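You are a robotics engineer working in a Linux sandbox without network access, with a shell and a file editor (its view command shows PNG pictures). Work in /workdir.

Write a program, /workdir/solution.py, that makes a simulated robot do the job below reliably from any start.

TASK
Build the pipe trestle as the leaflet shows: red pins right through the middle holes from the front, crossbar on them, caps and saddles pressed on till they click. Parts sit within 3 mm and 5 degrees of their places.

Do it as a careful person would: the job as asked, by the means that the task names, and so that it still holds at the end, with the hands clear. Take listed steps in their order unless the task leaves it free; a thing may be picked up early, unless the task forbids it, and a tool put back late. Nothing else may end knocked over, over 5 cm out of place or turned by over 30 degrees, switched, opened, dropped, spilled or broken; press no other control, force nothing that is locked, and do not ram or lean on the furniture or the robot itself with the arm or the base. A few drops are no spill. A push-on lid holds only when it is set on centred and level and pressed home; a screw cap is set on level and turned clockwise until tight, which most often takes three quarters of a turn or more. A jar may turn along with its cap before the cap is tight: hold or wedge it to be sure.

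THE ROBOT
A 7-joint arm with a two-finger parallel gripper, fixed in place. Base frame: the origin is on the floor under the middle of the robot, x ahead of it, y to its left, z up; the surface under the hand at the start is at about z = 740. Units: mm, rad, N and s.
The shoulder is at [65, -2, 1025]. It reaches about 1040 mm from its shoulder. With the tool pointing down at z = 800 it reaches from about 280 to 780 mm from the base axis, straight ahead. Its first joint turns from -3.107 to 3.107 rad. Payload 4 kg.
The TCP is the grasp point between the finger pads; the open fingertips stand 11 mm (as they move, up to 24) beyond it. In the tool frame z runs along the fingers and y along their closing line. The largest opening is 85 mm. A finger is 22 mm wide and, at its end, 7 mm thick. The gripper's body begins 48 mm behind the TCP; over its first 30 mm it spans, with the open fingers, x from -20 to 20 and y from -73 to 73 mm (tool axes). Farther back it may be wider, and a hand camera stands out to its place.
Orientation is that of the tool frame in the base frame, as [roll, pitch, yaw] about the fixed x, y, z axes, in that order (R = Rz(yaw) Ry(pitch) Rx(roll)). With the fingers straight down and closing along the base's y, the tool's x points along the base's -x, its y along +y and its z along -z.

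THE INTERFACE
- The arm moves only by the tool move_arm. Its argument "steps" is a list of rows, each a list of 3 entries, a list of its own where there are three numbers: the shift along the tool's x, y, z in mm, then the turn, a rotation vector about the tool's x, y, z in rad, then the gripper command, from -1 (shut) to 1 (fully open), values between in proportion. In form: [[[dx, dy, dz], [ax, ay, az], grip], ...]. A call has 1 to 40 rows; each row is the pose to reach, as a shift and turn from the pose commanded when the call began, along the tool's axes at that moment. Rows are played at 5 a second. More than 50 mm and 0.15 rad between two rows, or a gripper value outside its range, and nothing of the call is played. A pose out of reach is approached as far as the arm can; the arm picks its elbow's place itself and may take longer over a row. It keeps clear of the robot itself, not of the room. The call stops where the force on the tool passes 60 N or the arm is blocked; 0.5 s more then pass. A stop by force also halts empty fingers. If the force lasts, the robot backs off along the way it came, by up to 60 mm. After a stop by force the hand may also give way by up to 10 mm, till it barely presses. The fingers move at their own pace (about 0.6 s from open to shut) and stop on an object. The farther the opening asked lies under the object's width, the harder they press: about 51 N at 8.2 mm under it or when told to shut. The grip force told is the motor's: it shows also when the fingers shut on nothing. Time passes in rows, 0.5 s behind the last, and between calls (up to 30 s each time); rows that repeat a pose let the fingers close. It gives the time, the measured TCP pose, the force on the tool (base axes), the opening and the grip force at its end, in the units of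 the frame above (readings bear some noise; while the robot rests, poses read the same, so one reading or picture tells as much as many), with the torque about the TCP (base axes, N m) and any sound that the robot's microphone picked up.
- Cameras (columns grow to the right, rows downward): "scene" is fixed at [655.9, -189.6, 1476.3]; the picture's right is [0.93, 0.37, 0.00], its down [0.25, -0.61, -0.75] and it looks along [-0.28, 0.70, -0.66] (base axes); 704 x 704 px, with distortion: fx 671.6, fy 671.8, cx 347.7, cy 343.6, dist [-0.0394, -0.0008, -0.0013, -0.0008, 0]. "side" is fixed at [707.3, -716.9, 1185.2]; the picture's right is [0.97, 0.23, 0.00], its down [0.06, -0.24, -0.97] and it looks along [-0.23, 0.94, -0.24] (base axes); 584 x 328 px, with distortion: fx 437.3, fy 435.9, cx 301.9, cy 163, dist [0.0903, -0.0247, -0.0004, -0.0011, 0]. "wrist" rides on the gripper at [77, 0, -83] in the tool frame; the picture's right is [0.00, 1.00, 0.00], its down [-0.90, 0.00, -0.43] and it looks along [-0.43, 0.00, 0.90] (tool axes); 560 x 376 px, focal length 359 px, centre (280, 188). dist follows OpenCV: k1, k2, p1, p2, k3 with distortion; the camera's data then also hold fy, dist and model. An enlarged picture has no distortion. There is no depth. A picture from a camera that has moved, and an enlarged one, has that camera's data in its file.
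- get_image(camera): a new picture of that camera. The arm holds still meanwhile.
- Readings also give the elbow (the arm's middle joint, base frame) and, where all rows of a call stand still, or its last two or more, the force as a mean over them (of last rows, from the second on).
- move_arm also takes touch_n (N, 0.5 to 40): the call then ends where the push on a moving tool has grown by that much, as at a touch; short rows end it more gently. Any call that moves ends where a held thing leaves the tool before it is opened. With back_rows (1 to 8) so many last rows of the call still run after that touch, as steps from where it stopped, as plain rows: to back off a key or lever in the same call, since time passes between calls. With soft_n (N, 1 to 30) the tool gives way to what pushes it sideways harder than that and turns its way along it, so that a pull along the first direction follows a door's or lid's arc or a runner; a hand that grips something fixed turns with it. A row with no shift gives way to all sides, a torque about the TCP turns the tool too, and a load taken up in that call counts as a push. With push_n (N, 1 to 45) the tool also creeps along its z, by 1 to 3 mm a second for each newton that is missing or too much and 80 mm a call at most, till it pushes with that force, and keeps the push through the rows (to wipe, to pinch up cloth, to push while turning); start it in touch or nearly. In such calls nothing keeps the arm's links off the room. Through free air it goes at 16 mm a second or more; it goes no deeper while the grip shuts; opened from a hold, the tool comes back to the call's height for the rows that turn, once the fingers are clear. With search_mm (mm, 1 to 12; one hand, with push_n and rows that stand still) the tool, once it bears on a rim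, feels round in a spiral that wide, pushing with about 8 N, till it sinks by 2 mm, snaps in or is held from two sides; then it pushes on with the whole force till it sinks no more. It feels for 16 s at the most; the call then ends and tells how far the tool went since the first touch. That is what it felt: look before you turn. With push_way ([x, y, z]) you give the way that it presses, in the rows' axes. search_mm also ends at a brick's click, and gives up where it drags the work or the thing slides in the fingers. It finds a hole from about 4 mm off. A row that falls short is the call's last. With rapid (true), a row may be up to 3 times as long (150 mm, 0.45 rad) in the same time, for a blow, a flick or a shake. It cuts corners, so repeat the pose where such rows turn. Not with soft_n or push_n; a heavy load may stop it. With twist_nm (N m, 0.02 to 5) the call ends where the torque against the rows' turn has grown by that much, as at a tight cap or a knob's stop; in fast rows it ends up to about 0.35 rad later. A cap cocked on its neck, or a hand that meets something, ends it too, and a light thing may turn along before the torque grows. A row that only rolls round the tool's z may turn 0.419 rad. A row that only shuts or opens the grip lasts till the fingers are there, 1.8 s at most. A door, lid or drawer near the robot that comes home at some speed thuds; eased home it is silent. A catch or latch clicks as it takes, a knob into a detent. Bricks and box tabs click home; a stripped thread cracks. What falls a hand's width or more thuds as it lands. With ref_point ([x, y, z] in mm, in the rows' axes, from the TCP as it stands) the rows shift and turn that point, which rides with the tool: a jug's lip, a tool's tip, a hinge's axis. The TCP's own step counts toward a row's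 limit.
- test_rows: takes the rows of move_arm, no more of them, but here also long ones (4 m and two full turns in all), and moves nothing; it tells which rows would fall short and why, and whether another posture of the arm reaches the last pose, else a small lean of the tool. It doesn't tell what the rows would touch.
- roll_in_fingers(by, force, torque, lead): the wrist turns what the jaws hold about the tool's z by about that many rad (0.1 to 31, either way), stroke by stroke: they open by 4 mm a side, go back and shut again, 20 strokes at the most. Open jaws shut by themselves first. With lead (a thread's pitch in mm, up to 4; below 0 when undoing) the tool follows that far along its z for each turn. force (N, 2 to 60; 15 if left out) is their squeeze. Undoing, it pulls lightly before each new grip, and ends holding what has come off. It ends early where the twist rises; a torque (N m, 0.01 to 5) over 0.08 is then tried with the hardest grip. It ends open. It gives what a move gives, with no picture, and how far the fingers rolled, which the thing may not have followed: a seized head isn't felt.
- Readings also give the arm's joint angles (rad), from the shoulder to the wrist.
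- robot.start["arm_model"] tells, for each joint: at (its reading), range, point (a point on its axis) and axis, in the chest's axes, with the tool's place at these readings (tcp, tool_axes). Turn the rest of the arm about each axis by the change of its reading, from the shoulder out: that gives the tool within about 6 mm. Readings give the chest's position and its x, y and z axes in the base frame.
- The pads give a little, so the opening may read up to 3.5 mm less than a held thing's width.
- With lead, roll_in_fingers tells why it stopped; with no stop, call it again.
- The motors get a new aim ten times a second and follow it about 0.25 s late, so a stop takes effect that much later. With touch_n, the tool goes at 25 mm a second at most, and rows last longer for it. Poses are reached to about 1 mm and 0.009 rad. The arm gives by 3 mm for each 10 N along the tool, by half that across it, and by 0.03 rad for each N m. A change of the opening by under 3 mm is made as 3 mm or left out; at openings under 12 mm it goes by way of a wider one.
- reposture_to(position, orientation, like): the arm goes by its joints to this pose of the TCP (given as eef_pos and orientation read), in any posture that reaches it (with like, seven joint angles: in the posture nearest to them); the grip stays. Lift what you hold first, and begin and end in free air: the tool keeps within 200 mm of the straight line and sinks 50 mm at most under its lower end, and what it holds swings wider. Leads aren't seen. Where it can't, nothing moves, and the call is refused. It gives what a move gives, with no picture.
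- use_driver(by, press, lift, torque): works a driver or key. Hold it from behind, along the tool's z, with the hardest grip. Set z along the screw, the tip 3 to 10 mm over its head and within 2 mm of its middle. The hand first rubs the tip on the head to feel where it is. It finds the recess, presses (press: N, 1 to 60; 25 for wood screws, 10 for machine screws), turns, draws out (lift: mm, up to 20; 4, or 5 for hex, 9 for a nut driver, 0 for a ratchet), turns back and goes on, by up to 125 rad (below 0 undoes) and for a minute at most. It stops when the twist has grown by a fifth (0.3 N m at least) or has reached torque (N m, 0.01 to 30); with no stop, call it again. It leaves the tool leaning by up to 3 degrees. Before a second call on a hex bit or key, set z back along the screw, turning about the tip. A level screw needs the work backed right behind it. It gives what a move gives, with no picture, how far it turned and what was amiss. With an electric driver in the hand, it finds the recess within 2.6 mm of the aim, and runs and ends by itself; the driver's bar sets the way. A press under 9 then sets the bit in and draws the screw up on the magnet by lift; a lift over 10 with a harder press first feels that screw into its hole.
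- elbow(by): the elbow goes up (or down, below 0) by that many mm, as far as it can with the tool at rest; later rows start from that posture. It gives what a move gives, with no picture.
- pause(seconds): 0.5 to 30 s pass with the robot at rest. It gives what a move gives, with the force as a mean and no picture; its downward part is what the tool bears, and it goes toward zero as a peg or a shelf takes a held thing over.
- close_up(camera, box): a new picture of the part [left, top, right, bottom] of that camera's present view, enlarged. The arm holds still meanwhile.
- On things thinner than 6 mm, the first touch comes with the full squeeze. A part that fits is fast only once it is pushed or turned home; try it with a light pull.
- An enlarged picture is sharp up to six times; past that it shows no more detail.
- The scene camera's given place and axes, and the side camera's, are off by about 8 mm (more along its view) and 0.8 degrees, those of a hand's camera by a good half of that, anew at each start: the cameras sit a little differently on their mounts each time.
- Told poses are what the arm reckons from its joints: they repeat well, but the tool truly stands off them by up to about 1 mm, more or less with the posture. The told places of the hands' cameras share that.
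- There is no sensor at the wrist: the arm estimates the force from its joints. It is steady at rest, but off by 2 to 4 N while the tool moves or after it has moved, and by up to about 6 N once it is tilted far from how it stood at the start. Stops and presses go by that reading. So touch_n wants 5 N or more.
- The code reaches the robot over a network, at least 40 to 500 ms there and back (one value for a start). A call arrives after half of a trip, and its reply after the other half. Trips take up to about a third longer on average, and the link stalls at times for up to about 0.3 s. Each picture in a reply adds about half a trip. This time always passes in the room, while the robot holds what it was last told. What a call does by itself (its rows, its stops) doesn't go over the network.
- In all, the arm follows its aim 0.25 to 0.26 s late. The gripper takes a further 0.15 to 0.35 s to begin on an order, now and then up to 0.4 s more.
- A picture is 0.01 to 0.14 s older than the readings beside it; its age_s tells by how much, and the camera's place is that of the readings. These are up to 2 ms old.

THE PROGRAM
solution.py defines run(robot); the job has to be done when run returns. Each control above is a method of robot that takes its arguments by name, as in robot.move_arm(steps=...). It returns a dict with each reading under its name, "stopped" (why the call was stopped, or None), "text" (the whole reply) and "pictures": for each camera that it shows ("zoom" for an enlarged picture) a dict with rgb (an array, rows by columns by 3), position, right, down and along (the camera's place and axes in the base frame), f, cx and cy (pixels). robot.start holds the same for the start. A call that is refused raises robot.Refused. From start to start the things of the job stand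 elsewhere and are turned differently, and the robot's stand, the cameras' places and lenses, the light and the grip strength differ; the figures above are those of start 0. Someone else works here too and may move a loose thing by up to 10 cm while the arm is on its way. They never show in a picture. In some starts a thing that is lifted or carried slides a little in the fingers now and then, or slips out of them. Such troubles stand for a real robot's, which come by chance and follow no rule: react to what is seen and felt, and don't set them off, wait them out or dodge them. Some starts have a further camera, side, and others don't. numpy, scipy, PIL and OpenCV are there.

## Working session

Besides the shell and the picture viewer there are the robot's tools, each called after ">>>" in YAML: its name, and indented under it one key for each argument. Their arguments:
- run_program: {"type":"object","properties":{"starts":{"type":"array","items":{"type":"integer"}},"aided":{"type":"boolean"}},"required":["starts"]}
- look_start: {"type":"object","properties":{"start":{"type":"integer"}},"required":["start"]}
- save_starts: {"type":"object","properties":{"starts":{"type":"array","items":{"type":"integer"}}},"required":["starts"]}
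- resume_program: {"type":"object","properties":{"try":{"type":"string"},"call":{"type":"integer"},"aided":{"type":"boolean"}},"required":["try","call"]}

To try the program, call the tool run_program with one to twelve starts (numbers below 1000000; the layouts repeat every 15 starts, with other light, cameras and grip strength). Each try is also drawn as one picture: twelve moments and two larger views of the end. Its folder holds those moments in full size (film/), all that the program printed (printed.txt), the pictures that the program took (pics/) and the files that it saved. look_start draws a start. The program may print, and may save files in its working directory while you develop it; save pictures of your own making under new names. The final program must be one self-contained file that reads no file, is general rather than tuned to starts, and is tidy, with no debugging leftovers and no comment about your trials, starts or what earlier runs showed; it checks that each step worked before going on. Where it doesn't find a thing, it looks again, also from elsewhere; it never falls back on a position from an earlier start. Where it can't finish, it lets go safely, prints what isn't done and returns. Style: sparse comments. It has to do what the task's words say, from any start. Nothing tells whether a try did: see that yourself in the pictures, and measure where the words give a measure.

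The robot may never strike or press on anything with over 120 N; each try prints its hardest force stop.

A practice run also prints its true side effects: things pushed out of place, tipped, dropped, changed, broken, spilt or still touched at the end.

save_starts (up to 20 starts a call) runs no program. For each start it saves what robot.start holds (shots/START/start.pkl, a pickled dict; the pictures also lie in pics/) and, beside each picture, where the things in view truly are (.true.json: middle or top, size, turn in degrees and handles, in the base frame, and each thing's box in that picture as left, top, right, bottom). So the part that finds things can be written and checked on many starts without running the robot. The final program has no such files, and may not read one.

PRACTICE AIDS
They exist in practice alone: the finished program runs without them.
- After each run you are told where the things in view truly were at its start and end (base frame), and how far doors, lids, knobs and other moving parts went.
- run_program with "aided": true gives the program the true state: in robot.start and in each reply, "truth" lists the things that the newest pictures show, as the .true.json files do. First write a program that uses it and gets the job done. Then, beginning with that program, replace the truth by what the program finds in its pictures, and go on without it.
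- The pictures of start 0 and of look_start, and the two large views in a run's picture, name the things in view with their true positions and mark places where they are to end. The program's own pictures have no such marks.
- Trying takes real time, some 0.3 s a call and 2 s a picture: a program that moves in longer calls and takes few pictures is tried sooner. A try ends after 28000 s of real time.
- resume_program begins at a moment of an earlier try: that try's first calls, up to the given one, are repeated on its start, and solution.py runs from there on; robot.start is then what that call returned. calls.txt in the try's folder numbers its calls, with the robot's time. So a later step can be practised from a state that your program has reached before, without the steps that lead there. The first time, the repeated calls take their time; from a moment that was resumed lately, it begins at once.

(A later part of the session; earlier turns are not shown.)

```bash
cd /workdir && cp -r dev /tmp/dev_c8 && cat tools/ed.py && grep -nE "search cap|thing cap|plan|trouble|fit#.* cap|study" runs/023_start113/log.txt | sed -n '/\[47[0-9]\]/,/\[52[0-9]\]/p' | cut -c1-330 | head -20; echo; grep -n "" runs/023_start123/log.txt | sed -n '/plan right post/,/trouble/p' | cut -c1-330
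```

```text
def sub(f,a,b):
    f='/workdir/dev/'+f; s=open(f).read(); assert s.count(a)==1,(f,a,s.count(a)); open(f,'w').write(s.replace(a,b))
def between(f,a,b,new):
    f='/workdir/dev/'+f; s=open(f).read(); i=s.index(a); j=s.index(b,i) if b else len(s); open(f,'w').write(s[:i]+new+s[j:])
P1,P2,P3,P4,P5,P6,P7='p1_shapes.py','p2_fit.py','p3_arm.py','p4_find.py','p5_grips.py','p6_scout.py','p7_build.py'
630:[478] study#14 cap [ 25. 702. 754.] -> None 
631:[478] !! trouble right cap the cap is not to be seen
640:[489] search cap 0.20/0.12/-31 0.18/0.83/6 0.17/0.22/-13 0.16/0.26/-33 0.16/0.28/-25 0.15/0.00/0 best cap (705.3 365.5 750.5) yaw 30.9 tilt 0.0 sc 0.83 ev 6
649:[489] thing cap (343.1 287.9 920.5) yaw 6.0 tilt 0.0 sc 1.00 ev 51
651:[489] thing cap (705.3 365.5 750.5) yaw 30.9 tilt 0.0 sc 0.83 ev 6
652:[489] plan right cap cost inf rests 144 direct True w 34 [ 0.   0.  16.5] lean 180.00 side -1.00
653:[489] !! trouble right cap the cap lies where no grip suits it
663:[501] search cap 0.23/0.00/0 0.21/0.11/-55 0.19/0.22/-11 0.19/0.16/-20 0.18/0.44/0 0.17/0.30/-19 best cap (627.3 475.5 750.5) yaw 45.0 tilt 0.0 sc 0.00 ev 0
664:[501] search cap 0.25/0.57/2 0.24/1.00/8 0.23/0.00/0 0.23/0.00/0 0.23/0.00/0 0.22/0.54/3 0.21/0.11/-55 0.21/0.11/-59 0.21/0.27/-19 0.21/0.00/0 0.21/0.19/-22 0.20/0.28/-43 0.20/0.26/-9 0.20/0.11/-76 best cap (627.1 464.6 763.0) yaw -64.7 tilt 94.4 sc 1.00 ev 8
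671:[507] study#15 cap [646. 483. 754.] -> None 
677:[514] study#16 cap [760. 450. 754.] -> None 
685:[523] study#17 cap [542. 308. 910.] -> cap (540.8 308.0 901.7) yaw 0.9 tilt 26.6 sc 0.51 ev 12 

77:[63] plan right post cost 6.29 rests 0 direct True w 30 [  0.   0. 140.] lean 0.00 side -1.00
78:[64]   mv t=125 17 [374.7 -17.3 963.4] err [ 0.4 -0.5  0.2] [ 2.  1. -2.] F [-2.  0. -3.] w 45.50 j3,7 0.48 -0.18   
79:[65] fit#9 post (374.6 -17.0 825.0) yaw 71.1 tilt 0.0 sc 1.00 ev 80 
80:[65] fit#10 post (374.6 -17.0 825.0) yaw 71.1 tilt 0.0 sc 1.00 ev 80 
81:[66]   mv t=127 2 [374.6 -16.9 942.6] err [ 0.   0.1 -0.6] [2. 2. 0.] F [-2.  1. -1.] w 45.50 j3,7 0.47 -0.16   
82:[67]   mv t=129 4 [374.3 -17.2 893. ] err [-0.3 -0.2 -0.2] [2. 2. 0.] F [-2. -0. -1.] w 45.50 j3,7 0.50 -0.07 {'touch_n': 10}  
83:[68]   mv t=131 4 [374.5 -17.2 893.2] err [-0.1 -0.2  0. ] [2. 1. 0.] F [-2. -0. -1.] w 45.50 j3,7 0.50 -0.07   
84:[69] fit#11 post (374.4 -16.9 825.0) yaw 71.1 tilt 0.0 sc 1.00 ev 82 
85:[69] fit#12 post (374.4 -16.9 825.0) yaw 71.1 tilt 0.0 sc 1.00 ev 82 
86:[70]   mv t=133 3 [374.5 -17.2 893.2] err [-0.1 -0.2  0. ] [2. 1. 0.] F [-2. -0. -0.] w 29.90 j3,7 0.50 -0.07   
87:[71]   mv t=134 4 [375.  -17.1 922. ] err [ 0.4 -0.1 -1.2] [2. 2. 0.] F [-2. -2. -5.] w 29.90 j3,7 0.51 -0.12   
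88:[73]   mv t=138 14 [538.6  81.  927.3] err [1.  1.2 3.3] [ 3.  4. -0.] F [-1.  0.  3.] w 29.90 j3,7 0.45 -0.36   
89:[74]   mv t=140 4 [537.9  80.1 927.4] err [0.3 0.3 3.4] [ 5. -5.  1.] F [-3.  2.  9.] w 29.90 j3,7 0.45 -0.35   
90:[75]   mv t=141 4 [538.3  80.8 927.3] err [0.7 1.  3.3] [ 1. -6.  2.] F [-4.  2. 15.] w 29.90 j3,7 0.45 -0.36   
91:[76]   mv t=143 6 [536.6  78.2 961.6] err [ -1.5  -2.5 -10.7] [-9.  5. -2.] F [-1. -2. -5.] w 29.90 j3,7 0.46 -0.38   
92:[76] !! trouble right post the hand did not get to its place
115:[92] plan right post cost 6.22 rests 0 direct True w 30 [  0.   0. 140.] lean 0.00 side -1.00
116:[94]   mv t=186 22 [ 540.6  420.  1102.8] err [ 1.3  0.9 -0.7] [-3.  0.  5.] F [-0.  1. -2.] w 45.50 j3,7 0.08 0.02   
117:[95]   mv t=188 8 [540.2 419.1 963.1] err [ 0.9  0.  -0.1] [-4. -1.  3.] F [-2. -1. -2.] w 45.50 j3,7 0.07 0.02   
118:[96]   mv t=189 4 [540.2 419.1 963.2] err [ 0.9  0.  -0. ] [-4. -1.  3.] F [-2. -1. -2.] w 45.50 j3,7 0.07 0.02   
119:[97] fit#14 post (539.0 419.1 825.0) yaw 130.9 tilt 0.0 sc 1.00 ev 81 
120:[97] fit#15 post (539.0 419.1 825.0) yaw 130.9 tilt 0.0 sc 1.00 ev 81 
121:[98]   mv t=190 2 [539.8 418.7 942.6] err [ 0.8 -0.4 -0.6] [-4. -1.  1.] F [-3.  0. -2.] w 45.50 j3,7 0.07 0.02   
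122:[99]   mv t=193 4 [539.4 419.4 892.7] err [ 0.4  0.3 -0.5] [-4. -1.  1.] F [-1.  1. -1.] w 45.50 j3,7 0.10 0.04 {'touch_n': 10}  
123:[100]   mv t=195 4 [539.4 419.4 893.2] err [ 0.4  0.3 -0. ] [-4. -1.  1.] F [-1.  1. -1.] w 45.50 j3,7 0.10 0.04   
124:[101] fit#16 post (538.8 419.4 825.0) yaw 130.9 tilt 0.0 sc 0.97 ev 78 
125:[101] fit#17 post (538.8 419.4 825.0) yaw 130.9 tilt 0.0 sc 0.97 ev 78 
126:[102]   mv t=196 3 [539.3 419.4 893.1] err [ 0.3  0.3 -0.1] [-4. -1.  1.] F [-1.  1. -1.] w 29.90 j3,7 0.10 0.04   
127:[103]   mv t=198 4 [539.8 419.7 923.1] err [ 0.8  0.6 -0.1] [-4. -1.  1.] F [ 0.  1. -4.] w 29.90 j3,7 0.10 0.03   
128:[104]   mv t=203 24 [539.7  80.  924.7] err [2.1 0.2 0.7] [-2. -1.  6.] F [-3. -2. -4.] w 29.90 j3,7 0.39 -0.38   
129:[105] fit#18 foot (552.6 111.3 767.0) yaw -114.1 tilt 0.0 sc 0.64 ev 10 
130:[106]   mv t=206 9 [514.6  20.2 978.2] err [2.5 0.3 1.1] [-1.  1.  6.] F [-1. -0. -3.] w 29.90 j3,7 0.41 -0.29   
131:[107] fit#19 post (514.2 20.3 910.1) yaw 66.2 tilt 0.1 sc 0.83 ev 63 
132:[107] hold sunk post shift [-0.03 -0.04 -0.03] turn [0. 0. 0.] sc 0.83 ev 62
133:[107] hold swung post shift [-0.07 -0.04  0.  ] turn [0. 0. 0.] sc 0.83 ev 62
134:[107] hold swung post shift [-0.09 -0.04 -0.01] turn [ 0.   -0.02  0.  ] sc 0.82 ev 61
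135:[107] hold swung post shift [ 2.45 -0.03 -0.03] turn [ 0.    2.66 -0.  ] sc 0.66 ev 35
136:[107] hold swung post shift [-1.99 -0.03 -0.12] turn [ 0.   -2.39 -0.  ] sc 0.77 ev 53
137:[107] hold swung post shift [ 5.36 -0.02 -0.3 ] turn [-0.   8.2  0. ] sc 0.50 ev 8
138:[107] hold swung post shift [-10.61   0.05  -0.94] turn [ 0.   -7.64  0.  ] sc 0.48 ev 4
139:[107] hold swung post shift [14.21 -0.08 -1.66] turn [ 0.   15.86 -0.  ] sc 0.37 ev -14
140:[107] hold chosen post shift [-0.03 -0.04 -0.03] turn [0. 0. 0.] sc 0.37 ev -14
141:[108]   mv t=208 5 [513.9  20.3 953.1] err [1.8 0.4 1. ] [-1.  1.  6.] F [-0.  1. -4.] w 29.90 j3,7 0.41 -0.28   
142:[109]   mv t=209 4 [512.8  19.5 952.3] err [ 2.4 -0.1  1.3] [-1.  1.  3.] F [-1.  0. -5.] w 29.90 j3,7 0.41 -0.29   
143:[110]   mv t=211 4 [512.   20.1 952.2] err [ 0.5 -0.3  0.4] [-1.  1. -3.] F [-2.  0. -5.] w 29.90 j3,7 0.41 -0.29   
144:[111]   mv t=215 19 [511.9  20.4 905. ] err [-0.2  0.5  3.9] [-3.  1. -3.] F [-1.  0. -4.] w 29.90 j3,7 0.42 -0.25 {'touch_n': 8} stopped in row 19: the force on the tool changed by as much as was asked; the commanded pose now lies on the row's line, as far along as the tool got stopped in row 19: the force on the tool chang
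145:[111] left right post -0.07 [ 0.41 -0.05  0.07] F [-0.6  0.2 -4. ]
146:[112]   mv t=217 3 [512.   20.5 905.1] err [0.1 0.1 0.1] [0. 0. 0.] F [-0.  0. -2.] w 41.50 j3,7 0.42 -0.25   
147:[113]   mv t=219 6 [512.3  21.  950.2] err [0.2 0.4 0.1] [0. 0. 0.] F [-3.  1. -2.] w 41.50 j3,7 0.43 -0.28   
148:[114]   mv t=221 4 [511.6  19.5 976.9] err [-0.3 -0.7 -0.1] [-0.  0.  0.] F [ 0. -0. -2.] w 41.50 j3,7 0.44 -0.29   
149:[115] fit#20 post (511.7 20.8 837.0) yaw -114.1 tilt 0.1 sc 1.00 ev 79 
150:[115] !! misfit right post short 0.03 aside 0.72 askew 0.09 score 1.00 clicked False
151:[115] plan left pin cost 42.39 rests 0 direct True w 18 [ 0. -4.  0.] lean 0.00 side 1.00
152:[116]   mv t=226 21 [ 374.  -168.9  842.4] err [ 0.1 -0.3 -0.4] [-2. -2. -1.] F [-1.  2. -1.] w 33.60 j3,7 0.44 0.60   
153:[117] fit#21 pin (404.3 -174.3 755.0) yaw -101.0 tilt 0.0 sc 0.86 ev 39 
154:[117] fit#22 pin (404.3 -174.3 755.0) yaw -101.0 tilt 0.0 sc 0.86 ev 39 
155:[118]   mv t=227 2 [ 374.1 -168.4  823.3] err [ 0.2 -0.1  0.5] [-2. -2. -2.] F [-1. -0. -2.] w 33.60 j3,7 0.40 0.64   
156:[119]   mv t=230 4 [ 374.3 -168.3  772.3] err [ 0.4  0.  -0.5] [-2. -2. -2.] F [-1. -1. -1.] w 33.60 j3,7 0.30 0.71 {'touch_n': 10}  
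157:[120]   mv t=231 4 [ 374.4 -168.4  772.7] err [ 0.5 -0.1 -0.1] [-2. -3. -2.] F [-1. -1. -1.] w 33.60 j3,7 0.30 0.71   
158:[121] fit#23 pin (404.5 -173.9 755.0) yaw -100.5 tilt 0.0 sc 0.85 ev 38 
159:[121] fit#24 pin (404.5 -173.8 755.0) yaw -100.2 tilt 0.0 sc 0.91 ev 44 
160:[122]   mv t=233 3 [ 374.4 -168.4  772.6] err [ 0.5 -0.1 -0.2] [-2. -2. -2.] F [-1. -1. -1.] w 17.70 j3,7 0.30 0.71   
161:[123]   mv t=235 4 [ 373.7 -168.5  803. ] err [-0.2 -0.2  0.2] [-2. -3. -2.] F [-2.  1. -1.] w 17.70 j3,7 0.36 0.67   
162:[124]   mv t=237 7 [469.3 -87.7 821. ] err [ 0.4  0.1 -0.4] [-0. -1.  1.] F [-0.  2. -1.] w 17.70 j3,7 0.43 0.30   
163:[125]   mv t=242 23 [569.7 213.3 976.8] err [ 0.1 -0.1 -0.1] [ 3. -1.  0.] F [-2. -1.  0.] w 17.70 j3,7 0.49 -0.60   
164:[126] fit#25 post (593.1 203.3 837.0) yaw -114.1 tilt 0.0 sc 1.00 ev 68 
165:[128]   mv t=246 11 [501.3 244.1 864.5] err [-0.1 -0.3 -0.1] [ 1. -2.  0.] F [-3.  0. -2.] w 17.70 j3,7 0.27 -0.76   
166:[129] fit#26 pin (529.2 231.8 846.5) yaw -114.1 tilt 0.1 sc 0.94 ev 25 
167:[129] hold sunk pin shift [-0.03 -0.15  0.46] turn [0. 0. 0.] sc 0.94 ev 24
168:[129] hold swung pin shift [-0.43 -0.14  0.95] turn [0. 0. 0.] sc 0.94 ev 24
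169:[129] hold swung pin shift [-0.37 -0.14  0.82] turn [ 0.    0.18 -0.  ] sc 0.93 ev 24
170:[129] hold swung pin shift [-0.79 -0.13  1.54] turn [ 0.  -0.3  0. ] sc 0.93 ev 24
171:[129] hold swung pin shift [-0.94 -0.12  1.82] turn [ 0.   -0.49 -0.  ] sc 0.91 ev 23
172:[129] hold swung pin shift [-1.88 -0.02  3.48] turn [ 0.   -1.63 -0.  ] sc 0.91 ev 22
173:[129] hold swung pin shift [-4.8  -0.53 12.69] turn [ -0.   -15.79  -0.  ] sc 0.65 ev 9
174:[129] hold swung pin shift [-6.01 -0.49 16.75] turn [  0.   -26.94  -0.  ] sc 0.74 ev 8
175:[129] hold chosen pin shift [-0.03 -0.15  0.46] turn [0. 0. 0.] sc 0.74 ev 8
176:[130]   mv t=248 4 [509.7 240.2 864.5] err [ 0.1 -0.4 -0.6] [ 1. -1.  0.] F [-1.  1. -1.] w 17.70 j3,7 0.27 -0.74   
177:[131] stage -5 0.00
178:[131] stage picture 27
179:[132]   mv t=250 6 [522.9 234.  864.5] err [-0.4 -0.4 -0.6] [ 1. -1.  0.] F [-2. -1. -2.] w 17.70 j3,7 0.27 -0.72 {'touch_n': 9}  
180:[133] stage 10 0.00
181:[133] stage picture 28
182:[134]   mv t=252 6 [536.3 228.1 865.3] err [ 0.3 -0.6  0.2] [ 1. -1.  0.] F [-2.  0.  0.] w 17.70 j3,7 0.27 -0.70 {'touch_n': 9}  
183:[135] stage 24 0.00
184:[135] stage picture 29
185:[136]   mv t=254 6 [549.1 222.7 865.2] err [ 0.3 -0.3  0.1] [ 1. -1.  0.] F [-1. -0. -1.] w 17.70 j3,7 0.27 -0.69 {'touch_n': 9}  
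186:[137] stage 38 0.00
187:[137] stage picture 30
188:[138]   mv t=256 5 [556.7 220.5 864.7] err [-2.2  2.  -0.4] [3. 4. 2.] F [-5.  2. -2.] w 17.70 j3,7 0.27 -0.67 {'touch_n': 8}  
189:[138] left left pin -1.11 [-1.42 -0.44  0.38] F [-5.4  2.  -1.8]
190:[139]   mv t=258 3 [556.7 220.6 864.7] err [-2.2  2.1 -0.4] [3. 4. 1.] F [-1.  0. -3.] w 29.90 j3,7 0.27 -0.67   
191:[140]   mv t=260 6 [558.5 218.3 910.4] err [ 1.7 -2.2  0.7] [-4. -8. -1.] F [-2. -1. -1.] w 29.90 j3,7 0.28 -0.69   
192:[141]   mv t=262 5 [515.9 236.2 902.2] err [ 2.5 -2.7  0.1] [-4. -8.  1.] F [-3.  1. -0.] w 29.90 j3,7 0.27 -0.75   
193:[142]   mv t=263 4 [513.1 239.4 902.6] err [-0.3  0.5  0.5] [ 0. -0.  1.] F [-1.  1. -2.] w 29.90 j3,7 0.27 -0.75   
194:[143] fit#31 pin (583.5 208.6 845.3) yaw -114.1 tilt 0.1 sc 1.00 ev 28 
195:[143] !! misfit left pin short -0.11 aside 1.94 askew 0.10 score 1.00 clicked False
196:[143] plan right pin cost 42.07 rests 0 direct True w 18 [ 0. -4.  0.] lean 0.00 side 1.00
197:[144]   mv t=268 22 [ 379.2 -116.2  902.7] err [-1.2  0.8  0.6] [-2.  2. -1.] F [-3. -0. -2.] w 33.90 j3,7 0.37 0.25   
198:[145]   mv t=271 12 [ 361.3 -226.7  843.1] err [-1.6  1.   0.3] [-1.  0. -4.] F [-2. -1. -1.] w 33.90 j3,7 0.38 0.73   
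199:[146] fit#32 pin (393.6 -233.8 755.0) yaw -100.3 tilt 0.0 sc 0.92 ev 45 
200:[146] fit#33 pin (393.6 -233.8 755.0) yaw -100.3 tilt 0.0 sc 0.92 ev 45 
201:[147]   mv t=272 2 [ 361.3 -227.5  822.7] err [-1.8  0.8 -0.1] [-0.  2. -1.] F [-3. -0. -2.] w 33.90 j3,7 0.35 0.77   
202:[148]   mv t=275 4 [ 361.1 -227.6  773. ] err [-2.   0.7  0.2] [-0.  2. -2.] F [-2.  1. -1.] w 33.90 j3,7 0.28 0.82 {'touch_n': 10}  
203:[149]   mv t=276 4 [ 361.3 -227.5  773.4] err [-1.8  0.8  0.6] [-1.  0. -2.] F [-2.  1. -1.] w 33.90 j3,7 0.28 0.82   
204:[150]   mv t=278 4 [ 362.9 -228.   772.6] err [-2.   1.1  0.4] [-1.  0. -2.] F [-0.  2.  1.] w 33.90 j3,7 0.28 0.82   
205:[151] fit#34 pin (393.5 -233.5 755.0) yaw -100.5 tilt 0.0 sc 0.94 ev 47 
206:[151] fit#35 pin (393.4 -233.5 755.0) yaw -100.6 tilt 0.0 sc 0.93 ev 47 
207:[152]   mv t=280 3 [ 362.9 -228.1  772.7] err [-0.2  0.2 -0.1] [-1.  0. -2.] F [-0.  2.  1.] w 17.70 j3,7 0.28 0.82   
208:[153]   mv t=281 4 [ 363.4 -228.1  803. ] err [0.3 0.2 0.2] [-1.  0. -2.] F [-2. -1. -3.] w 17.70 j3,7 0.32 0.78   
209:[154]   mv t=284 11 [463.7 -81.1 821.5] err [ 0.7 -0.2 -0. ] [ 0.  5. -3.] F [-4.  1. -1.] w 17.70 j3,7 0.42 0.21   
210:[155]   mv t=288 16 [490.3  30.  976.5] err [ 1.4 -0.3 -0.5] [-1.  1.  0.] F [-2.  0.  0.] w 17.70 j3,7 0.47 -0.31   
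211:[156] fit#36 post (511.5 21.0 837.0) yaw -114.1 tilt 0.0 sc 0.99 ev 66 
212:[158]   mv t=292 11 [420.2  62.5 864.4] err [ 1.1  0.1 -0.3] [-1.  1.  0.] F [-2. -1. -2.] w 17.70 j3,7 0.42 -0.34   
213:[159] fit#37 pin (448.7 49.7 842.3) yaw -114.1 tilt 0.1 sc 0.78 ev 17 
214:[159] hold sunk pin shift [ 0.   -0.03  4.43] turn [0. 0. 0.] sc 0.78 ev 16
215:[159] hold swung pin shift [ 0.58 -0.04  3.65] turn [0. 0. 0.] sc 0.80 ev 18
216:[159] hold swung pin shift [ 1.05 -0.16  7.23] turn [ 0.   -7.84 -0.  ] sc 0.87 ev 22
217:[159] hold swung pin shift [-0.18 -0.16  9.4 ] turn [-0.   -9.74  0.  ] sc 0.94 ev 25
218:[159] hold swung pin shift [-0.46 -0.15  9.92] turn [  0.   -10.26   0.  ] sc 0.94 ev 25
219:[159] hold swung pin shift [-0.73 -0.15 10.45] turn [ -0.   -10.78  -0.  ] sc 0.94 ev 25
220:[159] hold swung pin shift [-0.96 -0.15 10.86] turn [  0.   -11.19  -0.  ] sc 0.94 ev 24
221:[159] hold swung pin shift [-3.08  0.15 17.61] turn [  0.   -27.71   0.  ] sc 0.75 ev 9
222:[159] hold chosen pin shift [-0.73 -0.15 10.45] turn [ -0.   -10.78  -0.  ] sc 0.75 ev 9
223:[160]   mv t=294 5 [424.3  60.4 868.5] err [ 0.7  0.2 -0.4] [ 3.  2. -3.] F [-1.  2. -0.] w 17.70 j3,7 0.51 -0.51   
224:[161]   mv t=295 4 [424.3  60.1 869.2] err [ 1.3 -0.  -0.4] [ 3.  2. -3.] F [-2.  2. -1.] w 17.70 j3,7 0.51 -0.51   
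225:[162] stage -5 0.00
226:[162] stage picture 38
227:[163]   mv t=297 7 [437.7  53.9 869.1] err [ 0.4 -0.2  0.2] [ 3.  2. -3.] F [-3. -1. -3.] w 17.70 j3,7 0.49 -0.47 {'touch_n': 9}  
228:[164] stage 10 0.50
229:[164] stage picture 39
230:[165]   mv t=299 6 [450.8  48.5 869.4] err [0.7 0.1 0.5] [ 3.  2. -3.] F [-3.  0. -1.] w 17.70 j3,7 0.48 -0.44 {'touch_n': 9}  
231:[166] stage 24 0.00
232:[166] stage picture 40
233:[167]   mv t=301 6 [463.6  42.2 869. ] err [ 0.7 -0.4  0.1] [ 3.  2. -3.] F [-1.  1. -1.] w 17.70 j3,7 0.47 -0.41 {'touch_n': 9}  
234:[168] stage 38 0.00
235:[168] stage picture 41
236:[169]   mv t=303 5 [470.5  39.2 868.9] err [-2.4  1.1 -0. ] [ 6.  9. -1.] F [-7.  0.  1.] w 17.70 j3,7 0.46 -0.39 {'touch_n': 8}  
237:[169] left right pin -1.16 [-1.07  0.45  0.12] F [-6.7  0.2  1. ]
238:[170]   mv t=305 3 [470.5  39.3 868.8] err [-2.4  1.2 -0.1] [ 6.  9. -1.] F [-2. -2. -0.] w 29.30 j3,7 0.46 -0.39   
239:[171]   mv t=307 6 [463.7  42.1 913.3] err [ 0.5 -0.4  0.2] [-0. -0. -0.] F [-4. -1. -2.] w 29.30 j3,7 0.51 -0.45   
< truncated lines 160-222 >
...t=389 4 [ 548.8 -172.3  769.4] err [ 0.4 -0.3  0.7] [ 1. -2. -1.] F [-3. -1. -1.] w 50.50 j3,7 0.28 0.79 {'touch_n': 10}  
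303:[219]   mv t=391 4 [ 548.9 -172.2  769.7] err [ 0.5 -0.2  1. ] [-1. -2.  1.] F [-3. -1. -1.] w 50.50 j3,7 0.28 0.79   
304:[220]   mv t=392 4 [ 548.8 -172.2  768.5] err [ 0.8 -0.4  0.7] [-1. -2.  1.] F [-2. -2. -1.] w 50.50 j3,7 0.28 0.80   
305:[221] fit#54 cap (548.5 -171.8 750.5) yaw 11.9 tilt 0.0 sc 0.97 ev 60 
306:[221] fit#55 cap (548.5 -171.8 750.5) yaw 11.9 tilt 0.0 sc 0.97 ev 60 
307:[222]   mv t=394 3 [ 548.8 -172.2  768.6] err [ 0.4 -0.2 -0.1] [-1. -2.  1.] F [-2. -1. -1.] w 33.60 j3,7 0.28 0.80   
308:[223]   mv t=396 4 [ 549.3 -172.   798.2] err [ 0.9 -0.  -0.5] [-1. -2.  1.] F [-1.  1. -3.] w 33.60 j3,7 0.30 0.78   
309:[224]   mv t=398 8 [588.5 -42.7 823.4] err [ 0.1  0.3 -0.8] [-3. -3.  3.] F [-3. -2. -0.] w 33.60 j3,7 0.39 0.34   
310:[225]   mv t=403 23 [569.2 213.4 976.2] err [-0.8 -0.1 -0.7] [-1. -3.  6.] F [-2.  1.  0.] w 33.90 j3,7 0.53 -0.58   
311:[226] fit#56 post (593.1 203.3 837.0) yaw -114.1 tilt 0.0 sc 0.99 ev 78 
312:[228]   mv t=406 4 [592.2 203.1 979.9] err [-1.2 -0.1 -0.7] [-1. -3.  5.] F [-4.  0. -0.] w 33.90 j3,7 0.33 -0.64   
313:[229] fit#57 cap (592.0 203.4 959.6) yaw -23.8 tilt 0.2 sc 0.76 ev 23 
314:[229] hold sunk cap shift [-0.04 -0.19  2.23] turn [0. 0. 0.] sc 0.76 ev 23
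315:[229] hold swung cap shift [-0.12 -0.18  2.32] turn [0. 0. 0.] sc 0.76 ev 23
316:[229] hold chosen cap shift [-0.04 -0.19  2.23] turn [0. 0. 0.] sc 0.76 ev 23
317:[230]   mv t=408 5 [592.1 203.1 957. ] err [-1.2  0.1 -0.8] [-1. -3.  5.] F [-1.  1. -2.] w 33.90 j3,7 0.32 -0.64   
318:[231]   mv t=409 4 [593.5 203.5 958. ] err [-0.9  0.5 -0.7] [-1. -3.  2.] F [-1. -0. -3.] w 33.90 j3,7 0.32 -0.65   
319:[232]   mv t=412 9 [593.8 203.3 941.9] err [0.5 0.3 5.1] [-1. -3. -4.] F [-2.  0.  0.] w 33.90 j3,7 0.32 -0.64 {'touch_n': 8} stopped in row 9: the force on the tool changed by as much as was asked; the commanded pose now lies on the row's line, as far along as the tool got stopped in row 9: the force on the tool changed by 
320:[232] left left cap 1.07 [-0.58 -0.24 -1.07] F [-1.9  0.2  0.2]
321:[233]   mv t=414 6 [593.9 203.4 940.9] err [ 0.1  0.1 -1. ] [ 1. -0.  2.] F [-9. -2. 28.] w 33.90 j3,7 0.31 -0.64 {'push_n': 28}  heard: snap
322:[234]   mv t=416 3 [593.8 203.2 941. ] err [-0.1 -0.2 15.5] [-0.  2. -2.] F [-1.  1. -2.] w 46.40 j3,7 0.31 -0.64   
323:[235]   mv t=418 5 [593.9 203.1 966. ] err [  0.2  -0.1 -20. ] [ 1. -0.  0.] F [-2. -1. -1.] w 46.40 j3,7 0.32 -0.65   
324:[236]   mv t=421 4 [592.2 203.7 976. ] err [-0.7  0.4 -0.3] [-1.  0. -0.] F [-3. -1. -2.] w 46.40 j3,7 0.32 -0.65   
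325:[237] fit#58 cap (593.3 203.6 920.8) yaw -114.3 tilt 0.1 sc 1.00 ev 51 
326:[237] !! misfit left cap short 0.28 aside 0.32 askew 0.20 score 1.00 clicked True
327:[237] plan right cap cost 9.79 rests 0 direct True w 34 [ 0.   0.  16.5] lean 0.00 side 0.00
328:[238]   mv t=426 22 [ 558.5 -164.5  976.5] err [-0.4  0.7  0.2] [-1. -2. -2.] F [-2. -0. -1.] w 50.50 j3,7 0.23 0.64   
329:[239]   mv t=429 12 [ 605.5 -248.3  838.9] err [-0.   0.4  0.2] [-1. -2. -1.] F [-3. -1. -1.] w 50.50 j3,7 0.18 0.85   
330:[240] fit#59 cap (605.3 -248.6 750.5) yaw 18.3 tilt 0.0 sc 1.00 ev 73 
331:[240] fit#60 cap (605.3 -248.6 750.5) yaw 18.3 tilt 0.0 sc 1.00 ev 73 
332:[241]   mv t=430 2 [ 605.3 -247.9  818.6] err [ 0.   0.7 -0.1] [-1. -2. -1.] F [-4. -1. -2.] w 50.50 j3,7 0.17 0.85   
333:[242]   mv t=433 4 [ 605.2 -248.1  768.6] err [-0.1  0.5 -0.1] [-2. -0. -1.] F [-0.  0. -1.] w 50.50 j3,7 0.16 0.86 {'touch_n': 10}  
334:[243]   mv t=434 4 [ 605.4 -248.2  769.1] err [0.1 0.4 0.4] [-1. -2. -1.] F [-0.  0. -1.] w 50.50 j3,7 0.16 0.86   
335:[244] fit#61 cap (605.2 -248.7 750.5) yaw 18.3 tilt 0.0 sc 0.96 ev 59 
336:[244] fit#62 cap (605.2 -248.7 750.5) yaw 18.3 tilt 0.0 sc 0.96 ev 59 
337:[245]   mv t=436 3 [ 605.4 -248.2  769.1] err [0.1 0.4 0.4] [-1. -2.  1.] F [-0.  0. -1.] w 33.90 j3,7 0.16 0.86   
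338:[246]   mv t=438 4 [ 605.8 -248.4  799.9] err [0.5 0.2 1.2] [-3. -3. -1.] F [-1.  1. -2.] w 33.90 j3,7 0.17 0.85   
339:[247]   mv t=440 9 [565.8 -91.1 823.3] err [-0.5 -0.3  0.3] [-1. -6.  4.] F [-2. -1. -1.] w 33.90 j3,7 0.28 0.33   
340:[248]   mv t=444 18 [487.9  31.6 977. ] err [-0.4  0.3  0.1] [-2. -5. -1.] F [ 1. -0. -3.] w 33.90 j3,7 0.40 -0.35   
341:[249] fit#63 post (511.6 21.0 837.0) yaw -114.2 tilt 0.0 sc 0.99 ev 78 
342:[250]   mv t=446 4 [511.5  21.2 980.5] err [-0.3  0.3 -0.6] [-2. -5.  0.] F [-2. -1. -2.] w 33.90 j3,7 0.40 -0.31   
343:[251] fit#64 cap (511.4 21.5 962.0) yaw -24.2 tilt 0.3 sc 0.77 ev 24 
344:[251] hold sunk cap shift [-0.03 -0.22 -0.06] turn [0. 0. 0.] sc 0.77 ev 24
345:[251] hold swung cap shift [-0.18 -0.21  0.09] turn [0. 0. 0.] sc 0.79 ev 25
346:[251] hold chosen cap shift [-0.03 -0.22 -0.06] turn [0. 0. 0.] sc 0.79 ev 25
347:[252]   mv t=448 5 [511.7  21.3 956.4] err [-0.1  0.6  0.4] [-2. -5.  0.] F [-2.  1. -3.] w 33.90 j3,7 0.39 -0.30   
348:[253]   mv t=450 9 [512.1  20.9 940.4] err [0.3 0.2 5.4] [-2. -5.  0.] F [-2. -0.  0.] w 33.90 j3,7 0.39 -0.29 {'touch_n': 8} stopped in row 9: the force on the tool changed by as much as was asked; the commanded pose now lies on the row's line, as far along as the tool got stopped in row 9: the force on the tool changed by 
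349:[253] left right cap 1.36 [-0.48 -0.14 -1.36] F [-1.7 -0.2  0. ]
350:[254]   mv t=452 6 [512.6  20.6 939.1] err [ 0.5 -0.3 -1.3] [0. 0. 0.] F [-8.  1. 28.] w 33.90 j3,7 0.38 -0.29 {'push_n': 28}  heard: snap
351:[255]   mv t=454 3 [513.   20.2 939.2] err [ 0.4 -0.4 15.5] [-0.  2. -0.] F [-1.  1. -2.] w 46.40 j3,7 0.38 -0.29   
352:[256]   mv t=456 5 [511.4  20.8 967.8] err [ -1.4   0.5 -16.4] [0. 0. 0.] F [-2. -0.  1.] w 46.40 j3,7 0.39 -0.31   
353:[257]   mv t=459 4 [511.6  21.3 976.3] err [ 0.3  0.1 -0. ] [-0. -0.  0.] F [-2. -1. -0.] w 46.40 j3,7 0.39 -0.31   
354:[258] fit#65 cap (511.6 20.8 920.8) yaw -114.2 tilt 0.0 sc 1.00 ev 51 
355:[258] !! misfit right cap short 0.31 aside 0.20 askew 0.01 score 1.00 clicked True
356:[258] plan left saddle cost 11.79 rests 0 direct True w 37 [ 0.  0. 18.] lean 0.00 side 0.00
357:[259]   mv t=464 19 [ 649.9 -167.8  838. ] err [1.  0.4 0.6] [-4. -3.  1.] F [-1.  0. -2.] w 53.10 j3,7 0.27 0.41   
358:[260] fit#66 saddle (649.3 -168.3 755.5) yaw -0.8 tilt 0.0 sc 0.99 ev 87 
359:[260] fit#67 saddle (649.3 -168.3 755.5) yaw -0.8 tilt 0.0 sc 0.99 ev 87 
360:[261]   mv t=465 2 [ 650.1 -167.7  817.2] err [ 0.8  0.6 -0.2] [-2. -2. -3.] F [-1. -1. -0.] w 53.10 j3,7 0.27 0.41   
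361:[262]   mv t=468 4 [ 650.  -167.5  767. ] err [ 0.7  0.8 -0.4] [-2. -2. -3.] F [-3. -0. -0.] w 53.10 j3,7 0.25 0.42 {'touch_n': 10}  
362:[263]   mv t=469 4 [ 650.4 -167.7  767.6] err [1.1 0.6 0.2] [-4. -3. -3.] F [-3. -0. -1.] w 53.10 j3,7 0.25 0.42   
363:[264]   mv t=470 4 [ 649.  -168.1  767.8] err [0.8 0.7 0.6] [-4. -3. -3.] F [-1.  0. -0.] w 53.10 j3,7 0.25 0.42   
364:[265] fit#68 saddle (649.0 -168.2 755.5) yaw -0.9 tilt 0.0 sc 0.98 ev 91 
365:[265] fit#69 saddle (649.0 -168.2 755.5) yaw -1.0 tilt 0.0 sc 0.98 ev 91 
366:[266]   mv t=473 3 [ 648.9 -168.1  767.7] err [-0.4  0.2  0.3] [-4. -3. -3.] F [-1.  0. -0.] w 36.80 j3,7 0.25 0.42   
367:[267]   mv t=474 4 [ 649.2 -168.3  797.1] err [-0.1 -0.  -0.3] [-4. -3. -3.] F [-2.  0. -1.] w 36.80 j3,7 0.26 0.41   
368:[268]   mv t=476 7 [621.8 -10.2 823.6] err [-0.2  0.2  0.5] [ 1.  0. -1.] F [-2. -0. -2.] w 36.80 j3,7 0.13 0.68   
369:[269]   mv t=480 14 [555.9 121.8 939.5] err [-0.6 -0.3  0.1] [ 0. -2. -6.] F [-3.  0. -1.] w 36.80 j3,7 -0.01 0.90   
370:[270] fit#70 crossbar (552.7 112.1 869.5) yaw -114.1 tilt 0.0 sc 0.84 ev 34 
371:[271]   mv t=481 4 [566.2 144.5 942.3] err [-1.1 -0.1  0.1] [ 0. -2.  2.] F [-3.  0. -1.] w 36.80 j3,7 -0.01 0.87   
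372:[272] fit#71 saddle (566.0 145.0 925.8) yaw 66.0 tilt 0.1 sc 0.92 ev 51 
373:[272] hold sunk saddle shift [-0.07 -0.39  4.32] turn [0. 0. 0.] sc 0.92 ev 50
374:[272] hold swung saddle shift [-0.97 -0.18  5.22] turn [0. 0. 0.] sc 1.00 ev 59
375:[272] hold chosen saddle shift [-0.07 -0.39  4.32] turn [0. 0. 0.] sc 1.00 ev 59
376:[273]   mv t=483 5 [567.1 144.5 921.6] err [-0.6  0.   0.1] [ 0. -2.  2.] F [-1.  1. -2.] w 36.80 j3,7 -0.01 0.87   
377:[274]   mv t=486 10 [567.5 144.6 901.6] err [-0.2  0.1  6.1] [ 0. -2.  2.] F [-2.  1.  0.] w 36.80 j3,7 -0.01 0.87 {'touch_n': 8} stopped in row 10: the force on the tool changed by as much as was asked; the commanded pose now lies on the row's line, as far along as the tool got stopped in row 10: the force on the tool chang
378:[274] left left saddle 2.08 [ 0.11 -0.13 -2.08] F [-2.2  0.6  0.2]
379:[275]   mv t=488 6 [567.9 145.4 899.8] err [ 0.4  0.8 -1.8] [ 2.  8. -2.] F [-7. -1. 27.] w 36.80 j3,7 -0.02 0.87 {'push_n': 28}  heard: snap
380:[276]   mv t=490 3 [567.4 145.3 900.2] err [-0.5 -0.1 15.8] [-0.  2.  0.] F [-1.  1. -2.] w 48.70 j3,7 -0.02 0.87   
381:[277]   mv t=492 5 [567.8 144.5 926.6] err [  0.1  -0.6 -18.6] [-2. -8. -0.] F [-2.  2. -2.] w 48.70 j3,7 -0.02 0.87   
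382:[278]   mv t=493 4 [567.2 144.6 943.7] err [-0.2 -0.2  0.4] [ 0. -0.  0.] F [-2.  2. -1.] w 48.70 j3,7 -0.02 0.87   
383:[279] fit#72 saddle (567.7 144.8 882.3) yaw -113.7 tilt 0.5 sc 0.96 ev 66 
384:[279] !! misfit left saddle short -0.69 aside 0.20 askew 0.69 score 0.96 clicked True
385:[279] plan right saddle cost 10.49 rests 0 direct True w 37 [ 0.  0. 18.] lean 0.00 side 0.00
386:[280]   mv t=499 22 [ 686.7 -159.6  968.9] err [-0.1  0.5  0.6] [ 6. -2. -0.] F [-2. -0. -1.] w 52.80 j3,7 0.44 -0.67   
387:[281]   mv t=502 12 [ 689.2 -229.6  838. ] err [0.3 0.5 0.6] [ 0. -6.  1.] F [-2. -0. -0.] w 52.80 j3,7 0.52 -0.93   
388:[282] fit#73 saddle (688.9 -230.7 755.5) yaw 94.2 tilt 0.0 sc 0.99 ev 86 
389:[282] fit#74 saddle (688.9 -230.7 755.5) yaw 94.2 tilt 0.0 sc 0.99 ev 86 
390:[283]   mv t=503 2 [ 688.9 -230.6  818.6] err [0.  0.1 1.2] [ 2. -4. -1.] F [-2.  2.  0.] w 52.80 j3,7 0.51 -0.93   
391:[284]   mv t=506 4 [ 688.7 -230.4  767.5] err [-0.2  0.3  0.1] [ 2. -3. -1.] F [-1.  0. -0.] w 52.80 j3,7 0.49 -0.92 {'touch_n': 10}  
392:[285]   mv t=507 4 [ 689.1 -230.8  768.4] err [ 0.2 -0.1  1. ] [ 0. -5. -1.] F [-1.  0.  0.] w 52.80 j3,7 0.49 -0.92   
393:[286]   mv t=508 4 [ 689.  -231.   767.2] err [ 0.4 -0.3  0.8] [ 0. -5. -1.] F [-1.  0.  0.] w 52.80 j3,7 0.49 -0.92   
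394:[287] fit#75 saddle (688.8 -230.9 755.5) yaw 94.1 tilt 0.0 sc 0.98 ev 91 
395:[287] fit#76 saddle (688.9 -230.9 755.5) yaw 94.0 tilt 0.0 sc 0.98 ev 90 
396:[288]   mv t=511 3 [ 689.1 -230.8  767.3] err [ 0.2 -0.1 -0.1] [ 0. -5. -1.] F [-1.  0. -1.] w 36.80 j3,7 0.49 -0.92   
397:[289]   mv t=512 4 [ 689.3 -230.1  796.7] err [ 0.4  0.6 -0.7] [ 0. -5. -1.] F [ 0.  1. -2.] w 36.80 j3,7 0.50 -0.93   
398:[291]   mv t=518 18 [603.3   0.4 822.1] err [-0.5  0.8 -0.7] [-3. -4.  3.] F [-2. -0. -2.] w 36.80 j3,7 -0.03 0.28   
399:[292]   mv t=522 18 [537.3  79.1 983.3] err [-0.7 -0.2 -1.2] [ 2. -0. -2.] F [-3. -1. -2.] w 36.80 j3,7 -0.26 0.88   
400:[293] fit#77 crossbar (552.9 112.3 869.5) yaw -114.1 tilt 0.0 sc 0.95 ev 46 
401:[294]   mv t=524 5 [537.8  79.9 941. ] err [-0.4  0.4 -0.8] [ 2. -0. -1.] F [-3. -1. -3.] w 36.80 j3,7 -0.25 0.87   
402:[295] fit#78 saddle (537.5 79.8 924.1) yaw -114.2 tilt 0.1 sc 1.00 ev 60 
403:[295] hold sunk saddle shift [-0.16 -0.2   5.15] turn [0. 0. 0.] sc 1.00 ev 60
404:[295] hold swung saddle shift [-0.47 -0.19  5.58] turn [0. 0. 0.] sc 1.00 ev 60
405:[295] hold chosen saddle shift [-0.16 -0.2   5.15] turn [0. 0. 0.] sc 1.00 ev 60
406:[296]   mv t=526 5 [538.4  80.  921.2] err [-0.   0.4 -0.7] [ 2. -0. -1.] F [-2. -0. -3.] w 36.80 j3,7 -0.25 0.86   
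407:[297]   mv t=527 4 [538.4  80.  921.2] err [-0.   0.9 -1.5] [ 2. -0. -1.] F [-2. -0. -3.] w 36.80 j3,7 -0.25 0.86   
408:[298]   mv t=528 4 [537.7  79.1 922.1] err [-0.7 -0.  -0.6] [ 2. -0. -1.] F [-3. -0. -2.] w 36.80 j3,7 -0.25 0.86   
409:[299]   mv t=530 4 [539.   79.5 922.1] err [-0.1 -0.5  0.3] [ 2. -0. -1.] F [-2.  1. -2.] w 36.80 j3,7 -0.25 0.86   
410:[300]   mv t=532 10 [538.3  79.6 901.5] err [-0.1 -0.   5.6] [ 2.  1. -1.] F [-3. -1. -0.] w 36.80 j3,7 -0.24 0.85 {'touch_n': 8} stopped in row 10: the force on the tool changed by as much as was asked; the commanded pose now lies on the row's line, as far along as the tool got stopped in row 10: the force on the tool chang
411:[300] left right saddle 1.55 [ 0.14 -0.08 -1.55] F [-2.7 -1.  -0.2]
412:[301]   mv t=534 6 [538.8  80.2 900.4] err [ 0.5  0.6 -1.1] [ 4. -4.  2.] F [-9. -1. 28.] w 36.80 j3,7 -0.24 0.86 {'push_n': 28}  
413:[302]   mv t=537 3 [538.4  79.9 901.3] err [-0.4 -0.3 16.3] [ 1.  2. -2.] F [-1. -0. -0.] w 48.70 j3,7 -0.25 0.86   
414:[303]   mv t=538 6 [538.3  79.2 928.9] err [ -0.   -0.4 -17.4] [0. 0. 0.] F [-2.  1.  0.] w 48.70 j3,7 -0.25 0.87   
415:[304]   mv t=540 4 [538.6  79.6 943.5] err [0.5 0.5 0.1] [ 0. -0.  0.] F [-1. -2. -3.] w 48.70 j3,7 -0.26 0.87   
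416:[305] fit#79 saddle (538.2 79.6 883.3) yaw -113.7 tilt 0.4 sc 0.94 ev 68 
417:[305] !! misfit right saddle short 0.25 aside 0.13 askew 0.65 score 0.94 clicked False
418:[306]   mv t=545 21 [538.6  80.3 960.4] err [-0.1  0.8  0.6] [-3.  3. -0.] F [-1. -1. -1.] w 0.00 j3,7 0.09 -0.53   
419:[307]   mv t=547 8 [538.3  80.1 924.7] err [-0.2  0.6 -0.1] [-2.  5. -0.] F [-2. -1. -1.] w 0.00 j3,7 0.09 -0.53 {'touch_n': 10}  
420:[308]   mv t=549 4 [538.4  80.1 924.9] err [-0.1  0.6  0.1] [-3.  3. -0.] F [-2. -1. -1.] w 0.00 j3,7 0.09 -0.53   
421:[309]   mv t=550 4 [539.2  78.8 924.9] err [ 0.6 -0.1  0.3] [-3.  3. -0.] F [-1.  1. -1.] w 0.00 j3,7 0.09 -0.53   
422:[310]   mv t=552 4 [538.   80.  924.7] err [ 0.2 -0.2  0.1] [-3.  3. -0.] F [-1.  1. -2.] w 0.00 j3,7 0.09 -0.53   
423:[311]   mv t=554 8 [538.6  80.3 915.8] err [0.1 0.8 9.3] [-2.  5. -0.] F [-1.  0.  0.] w 0.00 j3,7 0.09 -0.53 {'touch_n': 12} stopped in row 8: the force on the tool changed by as much as was asked; the commanded pose now lies on the row's line, as far along as the tool got stopped in row 8: the force on the tool changed by 
424:[312]   mv t=555 6 [539.4  80.4 913.9] err [ 0.8  0.1 -1.9] [14. -8.  1.] F [-14.  -3.  44.] w 0.00 j3,7 0.08 -0.51 {'push_n': 45}  heard: snap
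425:[312] pushed right saddle clicks 1 F [-13.8  -2.6  43.5]
426:[313]   mv t=557 5 [538.1  79.7 924.4] err [-0.4  0.2 -0.4] [-12.   1.   3.] F [-1.  1. -2.] w 0.00 j3,7 0.10 -0.53   
427:[314]   mv t=558 4 [538.2  80.  959.6] err [-0.5  0.5 -0.2] [-12.   1.   1.] F [-2.  1. -0.] w 0.00 j3,7 0.10 -0.54   
428:[315]   mv t=560 5 [515.5  89.7 942.4] err [-0.1  0.3 -0.8] [-12.   1.   3.] F [-2.  1. -4.] w 0.00 j3,7 0.09 -0.57   
429:[316] fit#80 saddle (538.4 79.4 882.7) yaw -114.2 tilt 0.4 sc 0.95 ev 74 
430:[316] !! misfit right saddle short -0.32 aside 0.18 askew 0.39 score 0.95 clicked True
431:[317]   mv t=563 12 [ 472.6   82.9 1099.3] err [ 0.5  2.  -0.7] [-10.   8.   1.] F [-1.  0.  1.] w 0.00 j3,7 0.10 -0.59   
432:[317] cpu 26.62
```

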